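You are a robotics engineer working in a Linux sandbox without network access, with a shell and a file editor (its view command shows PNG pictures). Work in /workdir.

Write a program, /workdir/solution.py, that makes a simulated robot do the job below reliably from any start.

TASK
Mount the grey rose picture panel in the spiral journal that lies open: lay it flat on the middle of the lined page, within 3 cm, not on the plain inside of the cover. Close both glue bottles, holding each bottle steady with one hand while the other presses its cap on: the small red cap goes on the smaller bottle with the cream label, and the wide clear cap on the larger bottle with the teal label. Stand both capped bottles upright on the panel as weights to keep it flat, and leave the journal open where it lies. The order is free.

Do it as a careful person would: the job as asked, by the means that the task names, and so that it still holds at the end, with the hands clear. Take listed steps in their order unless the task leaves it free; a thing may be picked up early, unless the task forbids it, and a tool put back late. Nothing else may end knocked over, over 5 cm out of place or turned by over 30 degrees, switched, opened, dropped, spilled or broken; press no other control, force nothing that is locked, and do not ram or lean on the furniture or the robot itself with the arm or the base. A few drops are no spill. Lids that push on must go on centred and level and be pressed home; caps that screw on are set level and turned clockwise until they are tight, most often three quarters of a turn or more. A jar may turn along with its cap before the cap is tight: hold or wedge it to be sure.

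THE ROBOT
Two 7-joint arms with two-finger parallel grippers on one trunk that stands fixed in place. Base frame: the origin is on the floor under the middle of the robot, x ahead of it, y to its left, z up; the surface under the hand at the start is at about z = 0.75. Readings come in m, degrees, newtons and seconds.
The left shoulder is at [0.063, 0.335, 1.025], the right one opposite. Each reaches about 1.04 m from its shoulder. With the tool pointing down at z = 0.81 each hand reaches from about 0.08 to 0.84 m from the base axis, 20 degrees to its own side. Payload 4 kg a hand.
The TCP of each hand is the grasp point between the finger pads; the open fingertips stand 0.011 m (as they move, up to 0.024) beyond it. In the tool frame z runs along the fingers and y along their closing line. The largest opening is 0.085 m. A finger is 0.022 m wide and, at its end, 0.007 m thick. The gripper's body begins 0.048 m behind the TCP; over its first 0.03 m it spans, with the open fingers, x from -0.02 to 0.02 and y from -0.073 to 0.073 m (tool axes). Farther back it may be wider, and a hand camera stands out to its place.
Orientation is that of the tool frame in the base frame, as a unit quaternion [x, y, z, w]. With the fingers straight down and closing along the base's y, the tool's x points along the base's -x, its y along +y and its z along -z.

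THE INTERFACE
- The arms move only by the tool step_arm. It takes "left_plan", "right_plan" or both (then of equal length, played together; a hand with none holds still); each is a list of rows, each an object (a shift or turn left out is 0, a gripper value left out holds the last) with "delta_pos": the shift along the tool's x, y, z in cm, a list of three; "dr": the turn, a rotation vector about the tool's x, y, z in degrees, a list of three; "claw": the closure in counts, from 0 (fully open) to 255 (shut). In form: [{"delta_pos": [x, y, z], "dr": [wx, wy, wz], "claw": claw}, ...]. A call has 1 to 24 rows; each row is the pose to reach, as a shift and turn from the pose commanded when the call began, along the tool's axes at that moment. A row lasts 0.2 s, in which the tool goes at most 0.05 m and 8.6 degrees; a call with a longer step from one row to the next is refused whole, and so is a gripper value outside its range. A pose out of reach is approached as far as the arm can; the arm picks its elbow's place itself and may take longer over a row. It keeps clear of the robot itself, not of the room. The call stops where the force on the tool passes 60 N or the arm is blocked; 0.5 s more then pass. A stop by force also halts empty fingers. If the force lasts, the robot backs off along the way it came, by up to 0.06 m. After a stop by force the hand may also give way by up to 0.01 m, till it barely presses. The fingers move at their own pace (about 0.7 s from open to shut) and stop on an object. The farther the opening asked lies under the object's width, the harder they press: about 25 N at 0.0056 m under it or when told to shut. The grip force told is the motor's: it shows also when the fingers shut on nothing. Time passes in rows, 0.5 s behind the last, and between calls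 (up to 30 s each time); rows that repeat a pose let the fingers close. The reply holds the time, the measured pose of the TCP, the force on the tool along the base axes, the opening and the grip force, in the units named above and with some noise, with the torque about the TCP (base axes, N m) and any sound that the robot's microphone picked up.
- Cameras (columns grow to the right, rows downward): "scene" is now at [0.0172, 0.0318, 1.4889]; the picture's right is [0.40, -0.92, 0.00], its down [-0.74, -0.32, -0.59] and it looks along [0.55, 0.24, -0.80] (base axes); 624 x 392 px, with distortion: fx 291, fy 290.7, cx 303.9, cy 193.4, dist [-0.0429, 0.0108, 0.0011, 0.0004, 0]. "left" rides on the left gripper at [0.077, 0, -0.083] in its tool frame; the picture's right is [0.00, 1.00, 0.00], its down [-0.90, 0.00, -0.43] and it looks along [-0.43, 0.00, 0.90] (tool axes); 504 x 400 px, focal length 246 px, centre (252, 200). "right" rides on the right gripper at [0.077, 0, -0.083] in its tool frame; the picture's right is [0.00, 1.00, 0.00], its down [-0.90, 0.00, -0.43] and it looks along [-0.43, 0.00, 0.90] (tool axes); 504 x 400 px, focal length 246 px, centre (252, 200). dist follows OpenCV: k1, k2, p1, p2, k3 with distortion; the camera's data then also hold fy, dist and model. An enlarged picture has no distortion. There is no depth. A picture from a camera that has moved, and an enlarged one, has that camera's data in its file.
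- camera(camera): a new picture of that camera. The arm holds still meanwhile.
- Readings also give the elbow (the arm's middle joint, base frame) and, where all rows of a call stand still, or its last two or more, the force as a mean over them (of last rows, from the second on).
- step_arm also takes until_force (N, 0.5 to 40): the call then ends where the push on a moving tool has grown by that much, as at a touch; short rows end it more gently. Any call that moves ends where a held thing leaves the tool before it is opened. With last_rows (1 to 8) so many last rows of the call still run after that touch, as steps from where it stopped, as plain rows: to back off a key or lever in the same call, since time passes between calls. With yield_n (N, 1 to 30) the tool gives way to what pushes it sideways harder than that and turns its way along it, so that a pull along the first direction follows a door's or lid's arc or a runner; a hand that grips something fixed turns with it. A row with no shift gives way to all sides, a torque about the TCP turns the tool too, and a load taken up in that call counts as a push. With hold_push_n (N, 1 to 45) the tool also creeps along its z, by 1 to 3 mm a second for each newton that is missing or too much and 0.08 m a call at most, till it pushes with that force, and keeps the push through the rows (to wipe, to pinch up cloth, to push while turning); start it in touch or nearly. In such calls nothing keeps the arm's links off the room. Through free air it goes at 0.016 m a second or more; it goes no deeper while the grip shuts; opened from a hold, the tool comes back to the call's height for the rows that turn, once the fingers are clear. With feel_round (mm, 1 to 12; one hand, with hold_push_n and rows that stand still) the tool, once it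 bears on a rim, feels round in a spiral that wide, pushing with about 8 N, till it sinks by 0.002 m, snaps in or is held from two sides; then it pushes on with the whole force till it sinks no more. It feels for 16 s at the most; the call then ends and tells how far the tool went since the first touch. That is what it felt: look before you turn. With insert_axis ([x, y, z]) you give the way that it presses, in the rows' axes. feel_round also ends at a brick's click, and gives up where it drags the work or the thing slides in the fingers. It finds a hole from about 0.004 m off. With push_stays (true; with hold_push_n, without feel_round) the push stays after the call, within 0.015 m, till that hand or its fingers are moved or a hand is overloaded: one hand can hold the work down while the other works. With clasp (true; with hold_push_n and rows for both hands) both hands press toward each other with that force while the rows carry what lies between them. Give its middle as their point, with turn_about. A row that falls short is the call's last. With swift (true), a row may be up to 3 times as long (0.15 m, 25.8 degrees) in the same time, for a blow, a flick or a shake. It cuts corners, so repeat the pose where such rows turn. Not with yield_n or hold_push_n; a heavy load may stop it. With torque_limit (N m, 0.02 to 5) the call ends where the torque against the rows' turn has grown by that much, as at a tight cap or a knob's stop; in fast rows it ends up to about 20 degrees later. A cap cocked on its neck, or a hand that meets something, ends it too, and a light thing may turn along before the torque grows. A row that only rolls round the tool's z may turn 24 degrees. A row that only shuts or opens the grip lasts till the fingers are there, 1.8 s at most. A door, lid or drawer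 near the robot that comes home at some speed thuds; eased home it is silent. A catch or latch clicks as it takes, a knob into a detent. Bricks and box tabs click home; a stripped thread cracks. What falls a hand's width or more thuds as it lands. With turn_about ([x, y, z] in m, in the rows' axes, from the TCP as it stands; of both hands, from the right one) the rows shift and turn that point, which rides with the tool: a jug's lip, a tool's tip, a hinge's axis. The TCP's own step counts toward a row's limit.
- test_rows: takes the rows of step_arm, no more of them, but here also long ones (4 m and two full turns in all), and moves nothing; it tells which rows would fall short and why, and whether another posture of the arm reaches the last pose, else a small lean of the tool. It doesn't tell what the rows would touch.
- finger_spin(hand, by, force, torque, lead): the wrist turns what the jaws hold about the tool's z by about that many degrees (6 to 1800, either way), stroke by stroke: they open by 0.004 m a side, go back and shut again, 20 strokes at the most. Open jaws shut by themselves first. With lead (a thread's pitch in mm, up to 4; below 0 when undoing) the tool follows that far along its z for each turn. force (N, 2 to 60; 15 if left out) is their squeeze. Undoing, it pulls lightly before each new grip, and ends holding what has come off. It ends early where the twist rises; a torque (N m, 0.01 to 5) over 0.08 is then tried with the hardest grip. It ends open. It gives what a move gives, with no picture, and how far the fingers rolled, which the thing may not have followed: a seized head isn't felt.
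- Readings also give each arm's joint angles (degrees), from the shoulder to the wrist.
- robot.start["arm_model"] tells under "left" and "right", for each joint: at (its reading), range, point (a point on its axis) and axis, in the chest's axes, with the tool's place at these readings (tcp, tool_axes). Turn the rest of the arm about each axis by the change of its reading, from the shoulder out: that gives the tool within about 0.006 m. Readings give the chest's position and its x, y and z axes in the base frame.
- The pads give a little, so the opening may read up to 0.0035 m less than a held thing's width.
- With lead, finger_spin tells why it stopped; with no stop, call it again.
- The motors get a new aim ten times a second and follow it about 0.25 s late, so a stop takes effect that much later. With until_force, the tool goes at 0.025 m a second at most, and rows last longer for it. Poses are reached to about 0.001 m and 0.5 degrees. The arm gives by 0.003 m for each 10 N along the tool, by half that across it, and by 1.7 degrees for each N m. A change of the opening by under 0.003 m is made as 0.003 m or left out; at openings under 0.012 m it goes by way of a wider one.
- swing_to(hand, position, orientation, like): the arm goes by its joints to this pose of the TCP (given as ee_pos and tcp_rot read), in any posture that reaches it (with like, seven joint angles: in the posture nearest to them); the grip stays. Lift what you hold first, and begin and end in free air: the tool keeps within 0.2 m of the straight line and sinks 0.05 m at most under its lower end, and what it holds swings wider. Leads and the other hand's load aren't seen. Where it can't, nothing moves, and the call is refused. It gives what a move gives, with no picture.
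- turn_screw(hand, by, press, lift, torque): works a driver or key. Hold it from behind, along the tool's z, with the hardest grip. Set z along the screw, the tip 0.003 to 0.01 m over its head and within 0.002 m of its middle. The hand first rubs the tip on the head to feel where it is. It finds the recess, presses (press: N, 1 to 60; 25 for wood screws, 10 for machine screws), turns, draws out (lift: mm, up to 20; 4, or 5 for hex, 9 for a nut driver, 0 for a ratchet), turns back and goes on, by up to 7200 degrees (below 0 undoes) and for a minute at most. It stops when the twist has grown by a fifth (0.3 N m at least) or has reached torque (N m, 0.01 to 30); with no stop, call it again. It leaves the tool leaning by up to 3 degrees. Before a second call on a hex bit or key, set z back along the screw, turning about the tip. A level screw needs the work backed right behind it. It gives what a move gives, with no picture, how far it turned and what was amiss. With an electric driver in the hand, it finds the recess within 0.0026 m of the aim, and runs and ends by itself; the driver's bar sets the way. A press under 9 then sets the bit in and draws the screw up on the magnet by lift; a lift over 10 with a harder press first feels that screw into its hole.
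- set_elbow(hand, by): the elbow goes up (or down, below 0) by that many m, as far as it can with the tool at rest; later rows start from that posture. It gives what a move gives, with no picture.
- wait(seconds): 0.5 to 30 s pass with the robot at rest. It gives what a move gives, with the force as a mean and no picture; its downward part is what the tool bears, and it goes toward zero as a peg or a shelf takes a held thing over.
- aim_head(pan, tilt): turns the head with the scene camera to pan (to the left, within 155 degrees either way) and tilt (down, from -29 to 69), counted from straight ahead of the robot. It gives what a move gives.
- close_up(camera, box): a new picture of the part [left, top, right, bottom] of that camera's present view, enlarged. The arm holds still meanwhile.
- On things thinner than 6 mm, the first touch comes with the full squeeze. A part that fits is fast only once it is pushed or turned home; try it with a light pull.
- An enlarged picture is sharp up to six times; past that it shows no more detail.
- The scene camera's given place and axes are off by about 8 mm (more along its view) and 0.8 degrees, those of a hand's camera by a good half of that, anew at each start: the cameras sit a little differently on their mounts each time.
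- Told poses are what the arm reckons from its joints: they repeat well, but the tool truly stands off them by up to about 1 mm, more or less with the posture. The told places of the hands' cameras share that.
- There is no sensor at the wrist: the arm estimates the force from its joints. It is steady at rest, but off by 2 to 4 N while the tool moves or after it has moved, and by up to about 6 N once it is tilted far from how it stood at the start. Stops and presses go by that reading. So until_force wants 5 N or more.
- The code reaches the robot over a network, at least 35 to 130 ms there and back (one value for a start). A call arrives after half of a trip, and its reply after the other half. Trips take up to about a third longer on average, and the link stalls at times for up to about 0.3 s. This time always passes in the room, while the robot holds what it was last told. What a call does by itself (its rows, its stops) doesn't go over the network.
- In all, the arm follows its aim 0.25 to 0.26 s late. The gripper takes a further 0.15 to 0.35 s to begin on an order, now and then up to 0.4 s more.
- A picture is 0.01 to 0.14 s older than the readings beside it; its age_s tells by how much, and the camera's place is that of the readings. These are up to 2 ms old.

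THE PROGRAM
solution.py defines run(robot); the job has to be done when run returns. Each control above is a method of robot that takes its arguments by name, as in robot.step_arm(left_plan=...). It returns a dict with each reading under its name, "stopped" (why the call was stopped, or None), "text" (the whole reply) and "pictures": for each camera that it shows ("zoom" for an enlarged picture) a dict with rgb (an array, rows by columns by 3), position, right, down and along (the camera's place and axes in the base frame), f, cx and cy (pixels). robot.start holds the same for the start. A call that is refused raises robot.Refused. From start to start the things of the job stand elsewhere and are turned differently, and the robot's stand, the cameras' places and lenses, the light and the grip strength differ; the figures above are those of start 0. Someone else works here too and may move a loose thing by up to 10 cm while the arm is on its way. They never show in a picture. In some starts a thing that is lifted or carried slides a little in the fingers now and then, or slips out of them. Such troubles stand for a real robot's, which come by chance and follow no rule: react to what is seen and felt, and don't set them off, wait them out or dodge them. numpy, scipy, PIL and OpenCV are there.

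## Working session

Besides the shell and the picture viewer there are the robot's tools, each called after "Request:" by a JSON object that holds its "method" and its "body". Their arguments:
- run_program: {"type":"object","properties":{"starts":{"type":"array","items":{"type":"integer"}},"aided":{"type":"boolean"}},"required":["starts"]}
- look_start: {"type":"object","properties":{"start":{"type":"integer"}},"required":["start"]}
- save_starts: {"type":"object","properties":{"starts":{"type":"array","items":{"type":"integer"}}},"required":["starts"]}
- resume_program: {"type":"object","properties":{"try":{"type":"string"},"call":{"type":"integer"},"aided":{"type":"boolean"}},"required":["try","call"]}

Start 0 reads:
time: 0.0
left_ee_pos: [0.5146, 0.3583, 1.0288]
left_tcp_rot: [0.0, 1.0, 0.0, 0.0]
left_ft_force: [0.0, 0.0, 0.0]
left_moment: [0.0, 0.0, 0.0]
left_finger_gap: 0.0853
left_gripper_force: 0.1
left_joint angles: [30.1, 26.4, 52.6, 84.8, -21.1, 79.2, -156.4]
left_elbow: [0.23, 0.2411, 1.3991]
right_ee_pos: [0.4441, -0.1197, 1.0648]
right_tcp_rot: [0.001, 1.0, 0.001, 0.0]
right_ft_force: [0.0, 0.0, 0.0]
right_moment: [0.0, 0.0, 0.0]
right_finger_gap: 0.0853
right_gripper_force: 0.0
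right_joint angles: [3.3, 21.6, -37.4, 80.9, 13.0, 81.8, 139.4]
right_elbow: [0.212, -0.3281, 1.4171]
chest position: [-0.0, -0.0001, 1.0248]
chest axes: [[1.0, -0.0002, 0.0], [0.0002, 1.0, 0.0], [0.0, 0.0, 1.0]]
head pan, tilt: [23.5, 53.5]
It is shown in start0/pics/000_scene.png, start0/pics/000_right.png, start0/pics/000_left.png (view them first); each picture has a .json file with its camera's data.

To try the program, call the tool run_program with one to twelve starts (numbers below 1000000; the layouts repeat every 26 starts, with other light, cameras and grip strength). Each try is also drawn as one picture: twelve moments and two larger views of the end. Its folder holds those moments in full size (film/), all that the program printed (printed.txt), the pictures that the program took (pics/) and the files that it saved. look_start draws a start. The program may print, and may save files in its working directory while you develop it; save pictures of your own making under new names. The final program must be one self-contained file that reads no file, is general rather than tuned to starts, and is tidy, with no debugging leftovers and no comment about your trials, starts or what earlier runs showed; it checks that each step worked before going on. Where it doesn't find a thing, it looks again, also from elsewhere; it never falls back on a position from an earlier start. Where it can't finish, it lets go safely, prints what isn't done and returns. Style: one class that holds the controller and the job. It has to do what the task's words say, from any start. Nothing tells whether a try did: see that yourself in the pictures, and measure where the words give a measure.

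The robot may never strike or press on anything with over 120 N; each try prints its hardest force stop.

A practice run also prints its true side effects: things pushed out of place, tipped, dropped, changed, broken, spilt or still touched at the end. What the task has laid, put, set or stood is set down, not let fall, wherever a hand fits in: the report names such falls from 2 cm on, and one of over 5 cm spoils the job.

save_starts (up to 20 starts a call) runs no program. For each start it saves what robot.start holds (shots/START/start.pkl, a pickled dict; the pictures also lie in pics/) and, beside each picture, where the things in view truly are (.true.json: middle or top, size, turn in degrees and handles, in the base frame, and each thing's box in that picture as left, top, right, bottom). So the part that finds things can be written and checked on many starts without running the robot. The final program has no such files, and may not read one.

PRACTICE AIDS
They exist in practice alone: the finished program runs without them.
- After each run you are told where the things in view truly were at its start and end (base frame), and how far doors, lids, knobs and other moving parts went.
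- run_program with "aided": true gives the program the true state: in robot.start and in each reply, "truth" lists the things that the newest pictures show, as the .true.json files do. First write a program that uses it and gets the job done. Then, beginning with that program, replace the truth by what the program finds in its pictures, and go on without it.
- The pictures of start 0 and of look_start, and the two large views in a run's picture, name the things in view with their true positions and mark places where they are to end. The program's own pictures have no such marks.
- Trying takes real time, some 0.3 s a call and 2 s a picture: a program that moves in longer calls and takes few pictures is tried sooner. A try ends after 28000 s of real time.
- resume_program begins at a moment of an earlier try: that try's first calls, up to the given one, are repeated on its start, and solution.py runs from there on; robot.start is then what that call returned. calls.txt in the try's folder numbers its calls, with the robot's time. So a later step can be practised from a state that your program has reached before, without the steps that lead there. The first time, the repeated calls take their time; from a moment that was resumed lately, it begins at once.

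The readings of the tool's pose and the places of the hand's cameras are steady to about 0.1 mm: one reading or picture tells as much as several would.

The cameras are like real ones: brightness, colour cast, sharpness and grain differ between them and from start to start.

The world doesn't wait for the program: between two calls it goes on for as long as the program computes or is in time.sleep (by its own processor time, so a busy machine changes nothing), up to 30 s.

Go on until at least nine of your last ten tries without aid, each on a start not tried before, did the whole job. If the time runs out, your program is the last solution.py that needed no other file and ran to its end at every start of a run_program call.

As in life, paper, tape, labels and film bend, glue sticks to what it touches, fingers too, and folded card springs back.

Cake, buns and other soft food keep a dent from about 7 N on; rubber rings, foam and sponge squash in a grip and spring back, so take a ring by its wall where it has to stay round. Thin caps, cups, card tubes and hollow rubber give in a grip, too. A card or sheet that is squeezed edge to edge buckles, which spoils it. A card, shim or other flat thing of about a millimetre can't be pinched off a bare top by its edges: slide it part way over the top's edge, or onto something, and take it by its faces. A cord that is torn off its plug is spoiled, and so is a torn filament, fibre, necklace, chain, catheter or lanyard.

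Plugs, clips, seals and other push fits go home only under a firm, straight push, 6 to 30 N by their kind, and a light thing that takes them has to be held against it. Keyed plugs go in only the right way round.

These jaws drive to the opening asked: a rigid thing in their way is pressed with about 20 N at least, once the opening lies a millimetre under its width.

```bash
cd /workdir; ls -laR . | head -50; nproc; free -g; python3 -c "import numpy, scipy, cv2, PIL; print(numpy.__version__, scipy.__version__, cv2.__version__, PIL.__version__)"; python3 --version; pip list 2>/dev/null
```

```text
.:
total 16
drwxr-xr-x  4 agent agent 4096 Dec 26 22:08 .
drwxr-xr-x 22 root  root  4096 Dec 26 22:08 ..
drwxr-xr-x  2 agent agent 4096 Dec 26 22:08 pics
drwxr-xr-x  3 agent agent 4096 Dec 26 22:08 start0

./pics:
total 8
drwxr-xr-x 2 agent agent 4096 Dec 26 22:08 .
drwxr-xr-x 4 agent agent 4096 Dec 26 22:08 ..

./start0:
total 12
drwxr-xr-x 3 agent agent 4096 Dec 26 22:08 .
drwxr-xr-x 4 agent agent 4096 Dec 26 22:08 ..
drwxr-xr-x 2 agent agent 4096 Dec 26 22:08 pics

./start0/pics:
total 1028
drwxr-xr-x 2 agent agent   4096 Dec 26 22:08 .
drwxr-xr-x 3 agent agent   4096 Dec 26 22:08 ..
-rw-r--r-- 1 agent agent    196 Jan  1  1970 000_left.json
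-rw-r--r-- 1 agent agent 313361 Jan  1  1970 000_left.png
-rw-r--r-- 1 agent agent    193 Jan  1  1970 000_right.json
-rw-r--r-- 1 agent agent 316300 Jan  1  1970 000_right.png
-rw-r--r-- 1 agent agent    276 Jan  1  1970 000_scene.json
-rw-r--r-- 1 agent agent 396109 Jan  1  1970 000_scene.png
2
               total        used        free      shared  buff/cache   available
Mem:               3           0           3           0           0           3
Swap:              0           0           0
2.3.5 1.16.1 4.12.0 12.3.0
Python 3.13.15
```

View /workdir/start0/pics/000_scene.png

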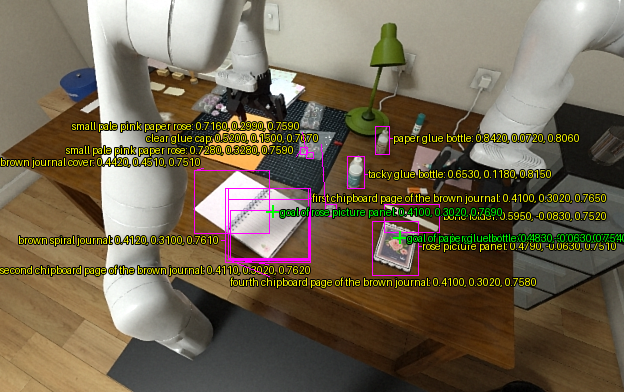

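View /workdir/start0/pics/000_left.png

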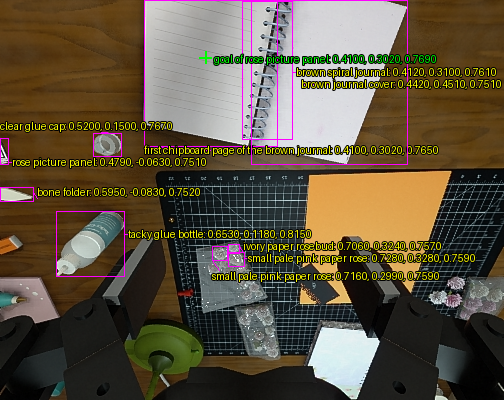

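View /workdir/start0/pics/000_right.png

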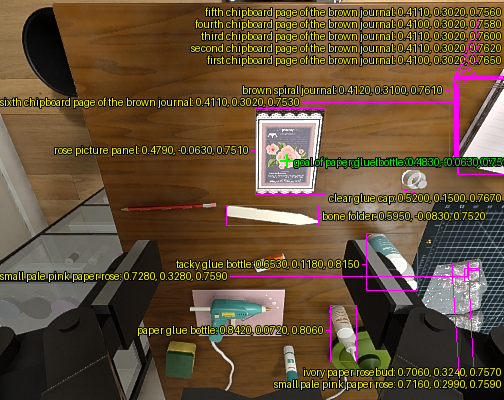

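Request:
{"method": "save_starts", "body": {"starts": [0,1,2,3,4,5,6,7,8,9,10,11,12,13,14,15,16,17,18,19]}}

```text
shots/0: start.pkl, pics/000_scene.true.json, pics/000_right.true.json, pics/000_left.true.json
shots/1: start.pkl, pics/000_scene.true.json, pics/000_right.true.json, pics/000_left.true.json
shots/2: start.pkl, pics/000_scene.true.json, pics/000_right.true.json, pics/000_left.true.json
shots/3: start.pkl, pics/000_scene.true.json, pics/000_right.true.json, pics/000_left.true.json
shots/4: start.pkl, pics/000_scene.true.json, pics/000_right.true.json, pics/000_left.true.json
shots/5: start.pkl, pics/000_scene.true.json, pics/000_right.true.json, pics/000_left.true.json
shots/6: start.pkl, pics/000_scene.true.json, pics/000_right.true.json, pics/000_left.true.json
shots/7: start.pkl, pics/000_scene.true.json, pics/000_right.true.json, pics/000_left.true.json
shots/8: start.pkl, pics/000_scene.true.json, pics/000_right.true.json, pics/000_left.true.json
shots/9: start.pkl, pics/000_scene.true.json, pics/000_right.true.json, pics/000_left.true.json
shots/10: start.pkl, pics/000_scene.true.json, pics/000_right.true.json, pics/000_left.true.json
shots/11: start.pkl, pics/000_scene.true.json, pics/000_right.true.json, pics/000_left.true.json
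shots/12: start.pkl, pics/000_scene.true.json, pics/000_right.true.json, pics/000_left.true.json
shots/13: start.pkl, pics/000_scene.true.json, pics/000_right.true.json, pics/000_left.true.json
shots/14: start.pkl, pics/000_scene.true.json, pics/000_right.true.json, pics/000_left.true.json
shots/15: start.pkl, pics/000_scene.true.json, pics/000_right.true.json, pics/000_left.true.json
shots/16: start.pkl, pics/000_scene.true.json, pics/000_right.true.json, pics/000_left.true.json
shots/17: start.pkl, pics/000_scene.true.json, pics/000_right.true.json, pics/000_left.true.json
shots/18: start.pkl, pics/000_scene.true.json, pics/000_right.true.json, pics/000_left.true.json
shots/19: start.pkl, pics/000_scene.true.json, pics/000_right.true.json, pics/000_left.true.json
```

```bash
cd /workdir; cat start0/pics/*.json; ls -R shots | head -40
```

```text
{"position": [0.438, 0.3586, 1.1127], "right": [0.0009, 1.0, -0.0004], "down": [0.9033, -0.0007, 0.4291], "along": [0.4291, -0.0008, -0.9033], "f": 245.7, "cx": 252.0, "cy": 200.0, "age_s": 0.041}{"position": [0.3673, -0.12, 1.1477], "right": [0.0022, 1.0, 0.0024], "down": [0.9027, -0.003, 0.4303], "along": [0.4303, 0.0012, -0.9027], "f": 245.7, "cx": 252.0, "cy": 200.0, "age_s": 0.049}{"position": [0.0172, 0.0318, 1.4889], "right": [0.3983, -0.9173, 0.0], "down": [-0.7375, -0.3202, -0.5946], "along": [0.5454, 0.2368, -0.8041], "f": 291.0, "cx": 303.9, "cy": 193.4, "fy": 290.7, "dist": [-0.0429, 0.0108, 0.0011, 0.0004, 0], "model": "radial", "age_s": 0.036}shots:
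0
1
10
11
12
13
14
15
16
17
18
19
2
3
4
5
6
7
8
9

shots/0:
pics
start.pkl

shots/0/pics:
000_left.json
000_left.png
000_left.true.json
000_right.json
000_right.png
000_right.true.json
000_scene.json
000_scene.png
000_scene.true.json

shots/1:
pics
start.pkl
```

Request:
{"method": "save_starts", "body": {"starts": [20,21,22,23,24,25,26,27,28,29,30,31,32,33,34,35,36,37,38,39]}}

```text
shots/20: start.pkl, pics/000_scene.true.json, pics/000_right.true.json, pics/000_left.true.json
shots/21: start.pkl, pics/000_scene.true.json, pics/000_right.true.json, pics/000_left.true.json
shots/22: start.pkl, pics/000_scene.true.json, pics/000_right.true.json, pics/000_left.true.json
shots/23: start.pkl, pics/000_scene.true.json, pics/000_right.true.json, pics/000_left.true.json
shots/24: start.pkl, pics/000_scene.true.json, pics/000_right.true.json, pics/000_left.true.json
shots/25: start.pkl, pics/000_scene.true.json, pics/000_right.true.json, pics/000_left.true.json
shots/26: start.pkl, pics/000_scene.true.json, pics/000_right.true.json, pics/000_left.true.json
shots/27: start.pkl, pics/000_scene.true.json, pics/000_right.true.json, pics/000_left.true.json
shots/28: start.pkl, pics/000_scene.true.json, pics/000_right.true.json, pics/000_left.true.json
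shots/29: start.pkl, pics/000_scene.true.json, pics/000_right.true.json, pics/000_left.true.json
shots/30: start.pkl, pics/000_scene.true.json, pics/000_right.true.json, pics/000_left.true.json
shots/31: start.pkl, pics/000_scene.true.json, pics/000_right.true.json, pics/000_left.true.json
shots/32: start.pkl, pics/000_scene.true.json, pics/000_right.true.json, pics/000_left.true.json
shots/33: start.pkl, pics/000_scene.true.json, pics/000_right.true.json, pics/000_left.true.json
shots/34: start.pkl, pics/000_scene.true.json, pics/000_right.true.json, pics/000_left.true.json
shots/35: start.pkl, pics/000_scene.true.json, pics/000_right.true.json, pics/000_left.true.json
shots/36: start.pkl, pics/000_scene.true.json, pics/000_right.true.json, pics/000_left.true.json
shots/37: start.pkl, pics/000_scene.true.json, pics/000_right.true.json, pics/000_left.true.json
shots/38: start.pkl, pics/000_scene.true.json, pics/000_right.true.json, pics/000_left.true.json
shots/39: start.pkl, pics/000_scene.true.json, pics/000_right.true.json, pics/000_left.true.json
```

```bash
cd /workdir; for c in scene left right; do echo $c; python3 -c "
import json
d=json.load(open('shots/0/pics/000_$c.true.json'))
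print(type(d))
for x in (d if isinstance(d,list) else d.items()): print(x)
"; done; python3 -c "
import pickle
d=pickle.load(open('shots/0/start.pkl','rb'))
for k,v in d.items():
    if k=='pictures':
        for c,p in v.items(): print(c,{a:(b if a!='rgb' else b.shape) for a,b in p.items()})
    else: print(repr(k),repr(v))
"
```

```text
scene
<class 'dict'>
('time_s', 0.0)
('things', [{'name': 'rose picture panel', 'centre': [0.479, -0.063, 0.751], 'size': [0.106, 0.14, 0.001], 'yaw': -90.0, 'tilt': 0, 'foot_top_z': [0.75, 0.751], 'box': [372, 221, 418, 275]}, {'name': 'first chipboard page of the brown journal', 'centre': [0.41, 0.302, 0.765], 'handles': [[0.395, 0.231, 0.765]], 'moves': 'turns', 'axis': [-0.98, 0.21, 0.0], 'pivot': [0.426, 0.375, 0.759], 'now': -0.0, 'shut_open': [0.0, 180.0], 'box': [228, 188, 308, 259]}, {'name': 'paper glue bottle', 'centre': [0.842, 0.072, 0.806], 'size': [0.034, 0.034, 0.113], 'yaw': -89.0, 'tilt': 0, 'foot_top_z': [0.75, 0.863], 'box': [375, 126, 389, 154]}, {'name': 'tacky glue bottle', 'centre': [0.653, 0.118, 0.815], 'size': [0.042, 0.042, 0.131], 'yaw': -111.0, 'tilt': 0, 'foot_top_z': [0.75, 0.881], 'box': [347, 156, 364, 188]}, {'name': 'second chipboard page of the brown journal', 'centre': [0.411, 0.302, 0.762], 'handles': [[0.395, 0.231, 0.762]], 'moves': 'turns', 'axis': [-0.98, 0.21, 0.0], 'pivot': [0.426, 0.375, 0.759], 'now': -0.0, 'shut_open': [0.0, 180.0], 'box': [228, 199, 308, 258]}, {'name': 'third chipboard page of the brown journal', 'centre': [0.411, 0.302, 0.76], 'handles': [[0.395, 0.231, 0.76]], 'moves': 'turns', 'axis': [-0.98, 0.21, 0.0], 'pivot': [0.426, 0.375, 0.759], 'now': -0.0, 'shut_open': [0.0, 180.0]}, {'name': 'fourth chipboard page of the brown journal', 'centre': [0.41, 0.302, 0.758], 'handles':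 [[0.395, 0.231, 0.758]], 'moves': 'turns', 'axis': [-0.98, 0.21, 0.0], 'pivot': [0.426, 0.375, 0.759], 'now': -0.0, 'shut_open': [0.0, 180.0], 'box': [230, 210, 309, 260]}, {'name': 'fifth chipboard page of the brown journal', 'centre': [0.411, 0.302, 0.756], 'handles': [[0.395, 0.231, 0.756]], 'moves': 'turns', 'axis': [-0.98, 0.21, 0.0], 'pivot': [0.426, 0.375, 0.759], 'now': -0.0, 'shut_open': [0.0, 180.0]}, {'name': 'sixth chipboard page of the brown journal', 'centre': [0.411, 0.302, 0.753], 'handles': [[0.395, 0.231, 0.753]], 'moves': 'turns', 'axis': [-0.98, 0.21, 0.0], 'pivot': [0.426, 0.375, 0.759], 'now': -0.0, 'shut_open': [0.0, 180.0]}, {'name': 'brown spiral journal', 'centre': [0.412, 0.31, 0.761], 'size': [0.171, 0.199, 0.022], 'yaw': -102.0, 'tilt': 0, 'foot_top_z': [0.75, 0.772], 'box': [225, 188, 310, 262]}, {'name': 'brown journal cover', 'centre': [0.442, 0.451, 0.751], 'handles': [[0.458, 0.523, 0.751]], 'moves': 'turns', 'axis': [-0.98, 0.21, 0.0], 'pivot': [0.426, 0.375, 0.759], 'now': 180.0, 'shut_open': [0.0, 180.0], 'box': [194, 170, 269, 233]}, {'name': 'ivory paper rosebud', 'centre': [0.706, 0.324, 0.757], 'size': [0.02, 0.019, 0.01], 'yaw': -12.0, 'tilt': 0, 'foot_top_z': [0.752, 0.762]}, {'name': 'clear glue cap', 'centre': [0.52, 0.15, 0.767], 'size': [0.029, 0.031, 0.034], 'yaw': -90.0, 'tilt': 0, 'foot_top_z': [0.75, 0.784], 'box': [325, 204, 336, 216]}, {'name': 'small pale pink paper rose', 'centre': [0.716, 0.299, 0.759], 'size': [0.027, 0.027, 0.014], 'yaw': 89.0, 'tilt': 0, 'foot_top_z': [0.752, 0.766], 'box': [306, 152, 313, 158]}, {'name': 'small pale pink paper rose', 'centre': [0.728, 0.328, 0.759], 'size': [0.027, 0.026, 0.014], 'yaw': -120.0, 'tilt': 0, 'foot_top_z': [0.752, 0.766], 'box': [300, 147, 307, 154]}, {'name': 'bone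 folder', 'centre': [0.595, -0.083, 0.752], 'size': [0.17, 0.022, 0.005], 'yaw': 82.0, 'tilt': 0, 'foot_top_z': [0.75, 0.755], 'box': [384, 204, 439, 232]}])
left
<class 'dict'>
('time_s', 0.0)
('things', [{'name': 'rose picture panel', 'centre': [0.479, -0.063, 0.751], 'size': [0.106, 0.14, 0.001], 'yaw': -90.0, 'tilt': 0, 'foot_top_z': [0.75, 0.751], 'box': [0, 138, 8, 164]}, {'name': 'first chipboard page of the brown journal', 'centre': [0.41, 0.302, 0.765], 'handles': [[0.395, 0.231, 0.765]], 'moves': 'turns', 'axis': [-0.98, 0.21, 0.0], 'pivot': [0.426, 0.375, 0.759], 'now': -0.0, 'shut_open': [0.0, 180.0], 'box': [144, 0, 277, 146]}, {'name': 'paper glue bottle', 'centre': [0.842, 0.072, 0.806], 'size': [0.034, 0.034, 0.113], 'yaw': -89.0, 'tilt': 0, 'foot_top_z': [0.75, 0.863]}, {'name': 'tacky glue bottle', 'centre': [0.653, 0.118, 0.815], 'size': [0.042, 0.042, 0.131], 'yaw': -111.0, 'tilt': 0, 'foot_top_z': [0.75, 0.881], 'box': [56, 211, 124, 276]}, {'name': 'second chipboard page of the brown journal', 'centre': [0.411, 0.302, 0.762], 'handles': [[0.395, 0.231, 0.762]], 'moves': 'turns', 'axis': [-0.98, 0.21, 0.0], 'pivot': [0.426, 0.375, 0.759], 'now': -0.0, 'shut_open': [0.0, 180.0]}, {'name': 'third chipboard page of the brown journal', 'centre': [0.411, 0.302, 0.76], 'handles': [[0.395, 0.231, 0.76]], 'moves': 'turns', 'axis': [-0.98, 0.21, 0.0], 'pivot': [0.426, 0.375, 0.759], 'now': -0.0, 'shut_open': [0.0, 180.0]}, {'name': 'fourth chipboard page of the brown journal', 'centre': [0.41, 0.302, 0.758], 'handles': [[0.395, 0.231, 0.758]], 'moves': 'turns', 'axis': [-0.98, 0.21, 0.0], 'pivot': [0.426, 0.375, 0.759], 'now': -0.0, 'shut_open': [0.0, 180.0]}, {'name': 'fifth chipboard page of the brown journal', 'centre': [0.411, 0.302, 0.756], 'handles': [[0.395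, 0.231, 0.756]], 'moves': 'turns', 'axis': [-0.98, 0.21, 0.0], 'pivot': [0.426, 0.375, 0.759], 'now': -0.0, 'shut_open': [0.0, 180.0]}, {'name': 'sixth chipboard page of the brown journal', 'centre': [0.411, 0.302, 0.753], 'handles': [[0.395, 0.231, 0.753]], 'moves': 'turns', 'axis': [-0.98, 0.21, 0.0], 'pivot': [0.426, 0.375, 0.759], 'now': -0.0, 'shut_open': [0.0, 180.0]}, {'name': 'brown spiral journal', 'centre': [0.412, 0.31, 0.761], 'size': [0.171, 0.199, 0.022], 'yaw': -102.0, 'tilt': 0, 'foot_top_z': [0.75, 0.772], 'box': [242, 1, 292, 139]}, {'name': 'brown journal cover', 'centre': [0.442, 0.451, 0.751], 'handles': [[0.458, 0.523, 0.751]], 'moves': 'turns', 'axis': [-0.98, 0.21, 0.0], 'pivot': [0.426, 0.375, 0.759], 'now': 180.0, 'shut_open': [0.0, 180.0], 'box': [251, 0, 407, 164]}, {'name': 'ivory paper rosebud', 'centre': [0.706, 0.324, 0.757], 'size': [0.02, 0.019, 0.01], 'yaw': -12.0, 'tilt': 0, 'foot_top_z': [0.752, 0.762], 'box': [228, 244, 239, 253]}, {'name': 'clear glue cap', 'centre': [0.52, 0.15, 0.767], 'size': [0.029, 0.031, 0.034], 'yaw': -90.0, 'tilt': 0, 'foot_top_z': [0.75, 0.784], 'box': [93, 133, 121, 156]}, {'name': 'small pale pink paper rose', 'centre': [0.716, 0.299, 0.759], 'size': [0.027, 0.027, 0.014], 'yaw': 89.0, 'tilt': 0, 'foot_top_z': [0.752, 0.766], 'box': [212, 246, 227, 260]}, {'name': 'small pale pink paper rose', 'centre': [0.728, 0.328, 0.759], 'size': [0.027, 0.026, 0.014], 'yaw': -120.0, 'tilt': 0, 'foot_top_z': [0.752, 0.766], 'box': [228, 252, 244, 266]}, {'name': 'bone folder', 'centre': [0.595, -0.083, 0.752], 'size': [0.17, 0.022, 0.005], 'yaw': 82.0, 'tilt': 0, 'foot_top_z': [0.75, 0.755], 'box': [0, 187, 33, 201]}])
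right
<class 'dict'>
('time_s', 0.0)
('things', [{'name': 'rose picture panel', 'centre': [0.479, -0.063, 0.751], 'size': [0.106, 0.14, 0.001], 'yaw': -90.0, 'tilt': 0, 'foot_top_z': [0.75, 0.751], 'box': [255, 108, 325, 194]}, {'name': 'first chipboard page of the brown journal', 'centre': [0.41, 0.302, 0.765], 'handles': [[0.395, 0.231, 0.765]], 'moves': 'turns', 'axis': [-0.98, 0.21, 0.0], 'pivot': [0.426, 0.375, 0.759], 'now': -0.0, 'shut_open': [0.0, 180.0], 'box': [458, 87, 504, 174]}, {'name': 'paper glue bottle', 'centre': [0.842, 0.072, 0.806], 'size': [0.034, 0.034, 0.113], 'yaw': -89.0, 'tilt': 0, 'foot_top_z': [0.75, 0.863], 'box': [330, 305, 356, 361]}, {'name': 'tacky glue bottle', 'centre': [0.653, 0.118, 0.815], 'size': [0.042, 0.042, 0.131], 'yaw': -111.0, 'tilt': 0, 'foot_top_z': [0.75, 0.881], 'box': [366, 233, 417, 290]}, {'name': 'second chipboard page of the brown journal', 'centre': [0.411, 0.302, 0.762], 'handles': [[0.395, 0.231, 0.762]], 'moves': 'turns', 'axis': [-0.98, 0.21, 0.0], 'pivot': [0.426, 0.375, 0.759], 'now': -0.0, 'shut_open': [0.0, 180.0], 'box': [457, 85, 504, 174]}, {'name': 'third chipboard page of the brown journal', 'centre': [0.411, 0.302, 0.76], 'handles': [[0.395, 0.231, 0.76]], 'moves': 'turns', 'axis': [-0.98, 0.21, 0.0], 'pivot': [0.426, 0.375, 0.759], 'now': -0.0, 'shut_open': [0.0, 180.0], 'box': [456, 83, 504, 163]}, {'name': 'fourth chipboard page of the brown journal', 'centre': [0.41, 0.302, 0.758], 'handles': [[0.395, 0.231, 0.758]], 'moves': 'turns', 'axis': [-0.98, 0.21, 0.0], 'pivot': [0.426, 0.375, 0.759], 'now': -0.0, 'shut_open': [0.0, 180.0], 'box': [455, 79, 504, 163]}, {'name': 'fifth chipboard page of the brown journal', 'centre': [0.411, 0.302, 0.756], 'handles': [[0.395, 0.231, 0.756]], 'moves': 'turns',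 'axis': [-0.98, 0.21, 0.0], 'pivot': [0.426, 0.375, 0.759], 'now': -0.0, 'shut_open': [0.0, 180.0], 'box': [454, 78, 504, 162]}, {'name': 'sixth chipboard page of the brown journal', 'centre': [0.411, 0.302, 0.753], 'handles': [[0.395, 0.231, 0.753]], 'moves': 'turns', 'axis': [-0.98, 0.21, 0.0], 'pivot': [0.426, 0.375, 0.759], 'now': -0.0, 'shut_open': [0.0, 180.0], 'box': [454, 76, 504, 161]}, {'name': 'brown spiral journal', 'centre': [0.412, 0.31, 0.761], 'size': [0.171, 0.199, 0.022], 'yaw': -102.0, 'tilt': 0, 'foot_top_z': [0.75, 0.772], 'box': [449, 67, 504, 162]}, {'name': 'brown journal cover', 'centre': [0.442, 0.451, 0.751], 'handles': [[0.458, 0.523, 0.751]], 'moves': 'turns', 'axis': [-0.98, 0.21, 0.0], 'pivot': [0.426, 0.375, 0.759], 'now': 180.0, 'shut_open': [0.0, 180.0]}, {'name': 'ivory paper rosebud', 'centre': [0.706, 0.324, 0.757], 'size': [0.02, 0.019, 0.01], 'yaw': -12.0, 'tilt': 0, 'foot_top_z': [0.752, 0.762], 'box': [468, 261, 479, 270]}, {'name': 'clear glue cap', 'centre': [0.52, 0.15, 0.767], 'size': [0.029, 0.031, 0.034], 'yaw': -90.0, 'tilt': 0, 'foot_top_z': [0.75, 0.784], 'box': [401, 169, 427, 189]}, {'name': 'small pale pink paper rose', 'centre': [0.716, 0.299, 0.759], 'size': [0.027, 0.027, 0.014], 'yaw': 89.0, 'tilt': 0, 'foot_top_z': [0.752, 0.766], 'box': [452, 263, 467, 276]}, {'name': 'small pale pink paper rose', 'centre': [0.728, 0.328, 0.759], 'size': [0.027, 0.026, 0.014], 'yaw': -120.0, 'tilt': 0, 'foot_top_z': [0.752, 0.766], 'box': [464, 268, 479, 281]}, {'name': 'bone folder', 'centre': [0.595, -0.083, 0.752], 'size': [0.17, 0.022, 0.005], 'yaw': 82.0, 'tilt': 0, 'foot_top_z': [0.75, 0.755], 'box': [226, 205, 318, 225]}])
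'stopped' None
'text' 'time: 0.0\nleft_ee_pos: [0.5146, 0.3583, 1.0288]\nleft_tcp_rot: [0.0, 1.0, 0.0, 0.0]\nleft_ft_force: [0.0, 0.0, 0.0]\nleft_moment: [0.0, 0.0, 0.0]\nleft_finger_gap: 0.0853\nleft_gripper_force: 0.1\nleft_joint angles: [30.1, 26.4, 52.6, 84.8, -21.1, 79.2, -156.4]\nleft_elbow: [0.23, 0.2411, 1.3991]\nright_ee_pos: [0.4441, -0.1197, 1.0648]\nright_tcp_rot: [0.001, 1.0, 0.001, 0.0]\nright_ft_force: [0.0, 0.0, 0.0]\nright_moment: [0.0, 0.0, 0.0]\nright_finger_gap: 0.0853\nright_gripper_force: 0.0\nright_joint angles: [3.3, 21.6, -37.4, 80.9, 13.0, 81.8, 139.4]\nright_elbow: [0.212, -0.3281, 1.4171]\nchest position: [-0.0, -0.0001, 1.0248]\nchest axes: [[1.0, -0.0002, 0.0], [0.0002, 1.0, 0.0], [0.0, 0.0, 1.0]]\nhead pan, tilt: [23.5, 53.5]'
'time' 0.0
'left_ee_pos' [0.5146, 0.3583, 1.0288]
'left_tcp_rot' [0.0, 1.0, 0.0, 0.0]
'left_ft_force' [0.0, 0.0, 0.0]
'left_moment' [0.0, 0.0, 0.0]
'left_finger_gap' 0.0853
'left_gripper_force' 0.1
'left_joint angles' [30.1, 26.4, 52.6, 84.8, -21.1, 79.2, -156.4]
'left_elbow' [0.23, 0.2411, 1.3991]
'right_ee_pos' [0.4441, -0.1197, 1.0648]
'right_tcp_rot' [0.001, 1.0, 0.001, 0.0]
'right_ft_force' [0.0, 0.0, 0.0]
'right_moment' [0.0, 0.0, 0.0]
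'right_finger_gap' 0.0853
'right_gripper_force' 0.0
'right_joint angles' [3.3, 21.6, -37.4, 80.9, 13.0, 81.8, 139.4]
'right_elbow' [0.212, -0.3281, 1.4171]
'chest position' [-0.0, -0.0001, 1.0248]
'chest axes' [[1.0, -0.0002, 0.0], [0.0002, 1.0, 0.0], [0.0, 0.0, 1.0]]
'head pan, tilt' [23.5, 53.5]
scene {'position': array([0.0172, 0.0318, 1.4889]), 'right': array([ 0.3983, -0.9173,  0.    ]), 'down': array([-0.7375, -0.3202, -0.5946]), 'along': array([ 0.5454,  0.2368, -0.8041]), 'f': 291.0, 'cx': 303.9, 'cy': 193.4, 'fy': 290.7, 'dist': array([-0.0429,  0.0108,  0.0011,  0.0004,  0.    ]), 'model': 'radial', 'age_s': 0.036, 'rgb': (392, 624, 3)}
right {'position': array([ 0.3673, -0.12  ,  1.1477]), 'right': array([0.0022, 1.    , 0.0024]), 'down': array([ 0.9027, -0.003 ,  0.4303]), 'along': array([ 0.4303,  0.0012, -0.9027]), 'f': 245.7, 'cx': 252.0, 'cy': 200.0, 'age_s': 0.049, 'rgb': (400, 504, 3)}
left {'position': array([0.438 , 0.3586, 1.1127]), 'right': array([ 9.e-04,  1.e+00, -4.e-04]), 'down': array([ 9.033e-01, -7.000e-04,  4.291e-01]), 'along': array([ 4.291e-01, -8.000e-04, -9.033e-01]), 'f': 245.7, 'cx': 252.0, 'cy': 200.0, 'age_s': 0.041, 'rgb': (400, 504, 3)}
'arm_model' {'left': {'at': [30.07, 26.4, 52.64, 84.8, -21.12, 79.24, -156.39], 'range': [[-175.0, 175.0], [-126.0, 126.0], [-175.0, 175.0], [2.0, 145.0], [-175.0, 175.0], [-117.0, 117.0], [-175.0, 175.0]], 'point': [[0.06, 0.33, -0.1284], [0.0627, 0.3346, 0.0], [0.1469, 0.2933, 0.1884], [0.2298, 0.2408, 0.3746], [0.4194, 0.3172, 0.3333], [0.5148, 0.3587, 0.3134], [0.5147, 0.3584, 0.1459]], 'axis': [[0.0, 0.0, -1.0], [0.5011, 0.8654, 0.0], [0.3848, -0.2229, 0.8957], [-0.312, 0.8819, 0.3535], [0.8999, 0.3936, -0.1876], [-0.4008, 0.9162, -0.0004], [-0.0007, -0.0008, -1.0]], 'slides': [False, False, False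, False, False, False, False], 'tcp': [0.5146, 0.3583, 0.0039], 'tool_axes': [[-1.0, -0.0003, 0.0007], [-0.0003, 1.0, -0.0008], [-0.0007, -0.0008, -1.0]]}, 'right': {'at': [3.35, 21.62, -37.37, 80.86, 13.01, 81.77, 139.36], 'range': [[-175.0, 175.0], [-126.0, 126.0], [-175.0, 175.0], [2.0, 145.0], [-175.0, 175.0], [-117.0, 117.0], [-175.0, 175.0]], 'point': [[0.06, -0.33, -0.1284], [0.0603, -0.3354, 0.0], [0.1381, -0.3372, 0.1956], [0.2116, -0.3278, 0.3926], [0.3644, -0.1887, 0.3645], [0.4439, -0.1203, 0.3495], [0.4439, -0.1199, 0.1821]], 'axis': [[0.0, 0.0, 1.0], [-0.0584, 0.9983, 0.0], [-0.3679, -0.0215, -0.9296], [-0.6097, 0.7604, 0.2237], [-0.7516, -0.6442, 0.1415], [-0.6507, 0.7594, 0.0009], [-0.0007, -0.0018, 1.0]], 'slides': [False, False, False, False, False, False, False], 'tcp': [0.444, -0.1197, 0.04], 'tool_axes': [[-1.0, 0.0009, -0.0007], [0.0009, 1.0, 0.0018], [0.0007, 0.0018, -1.0]]}}
```

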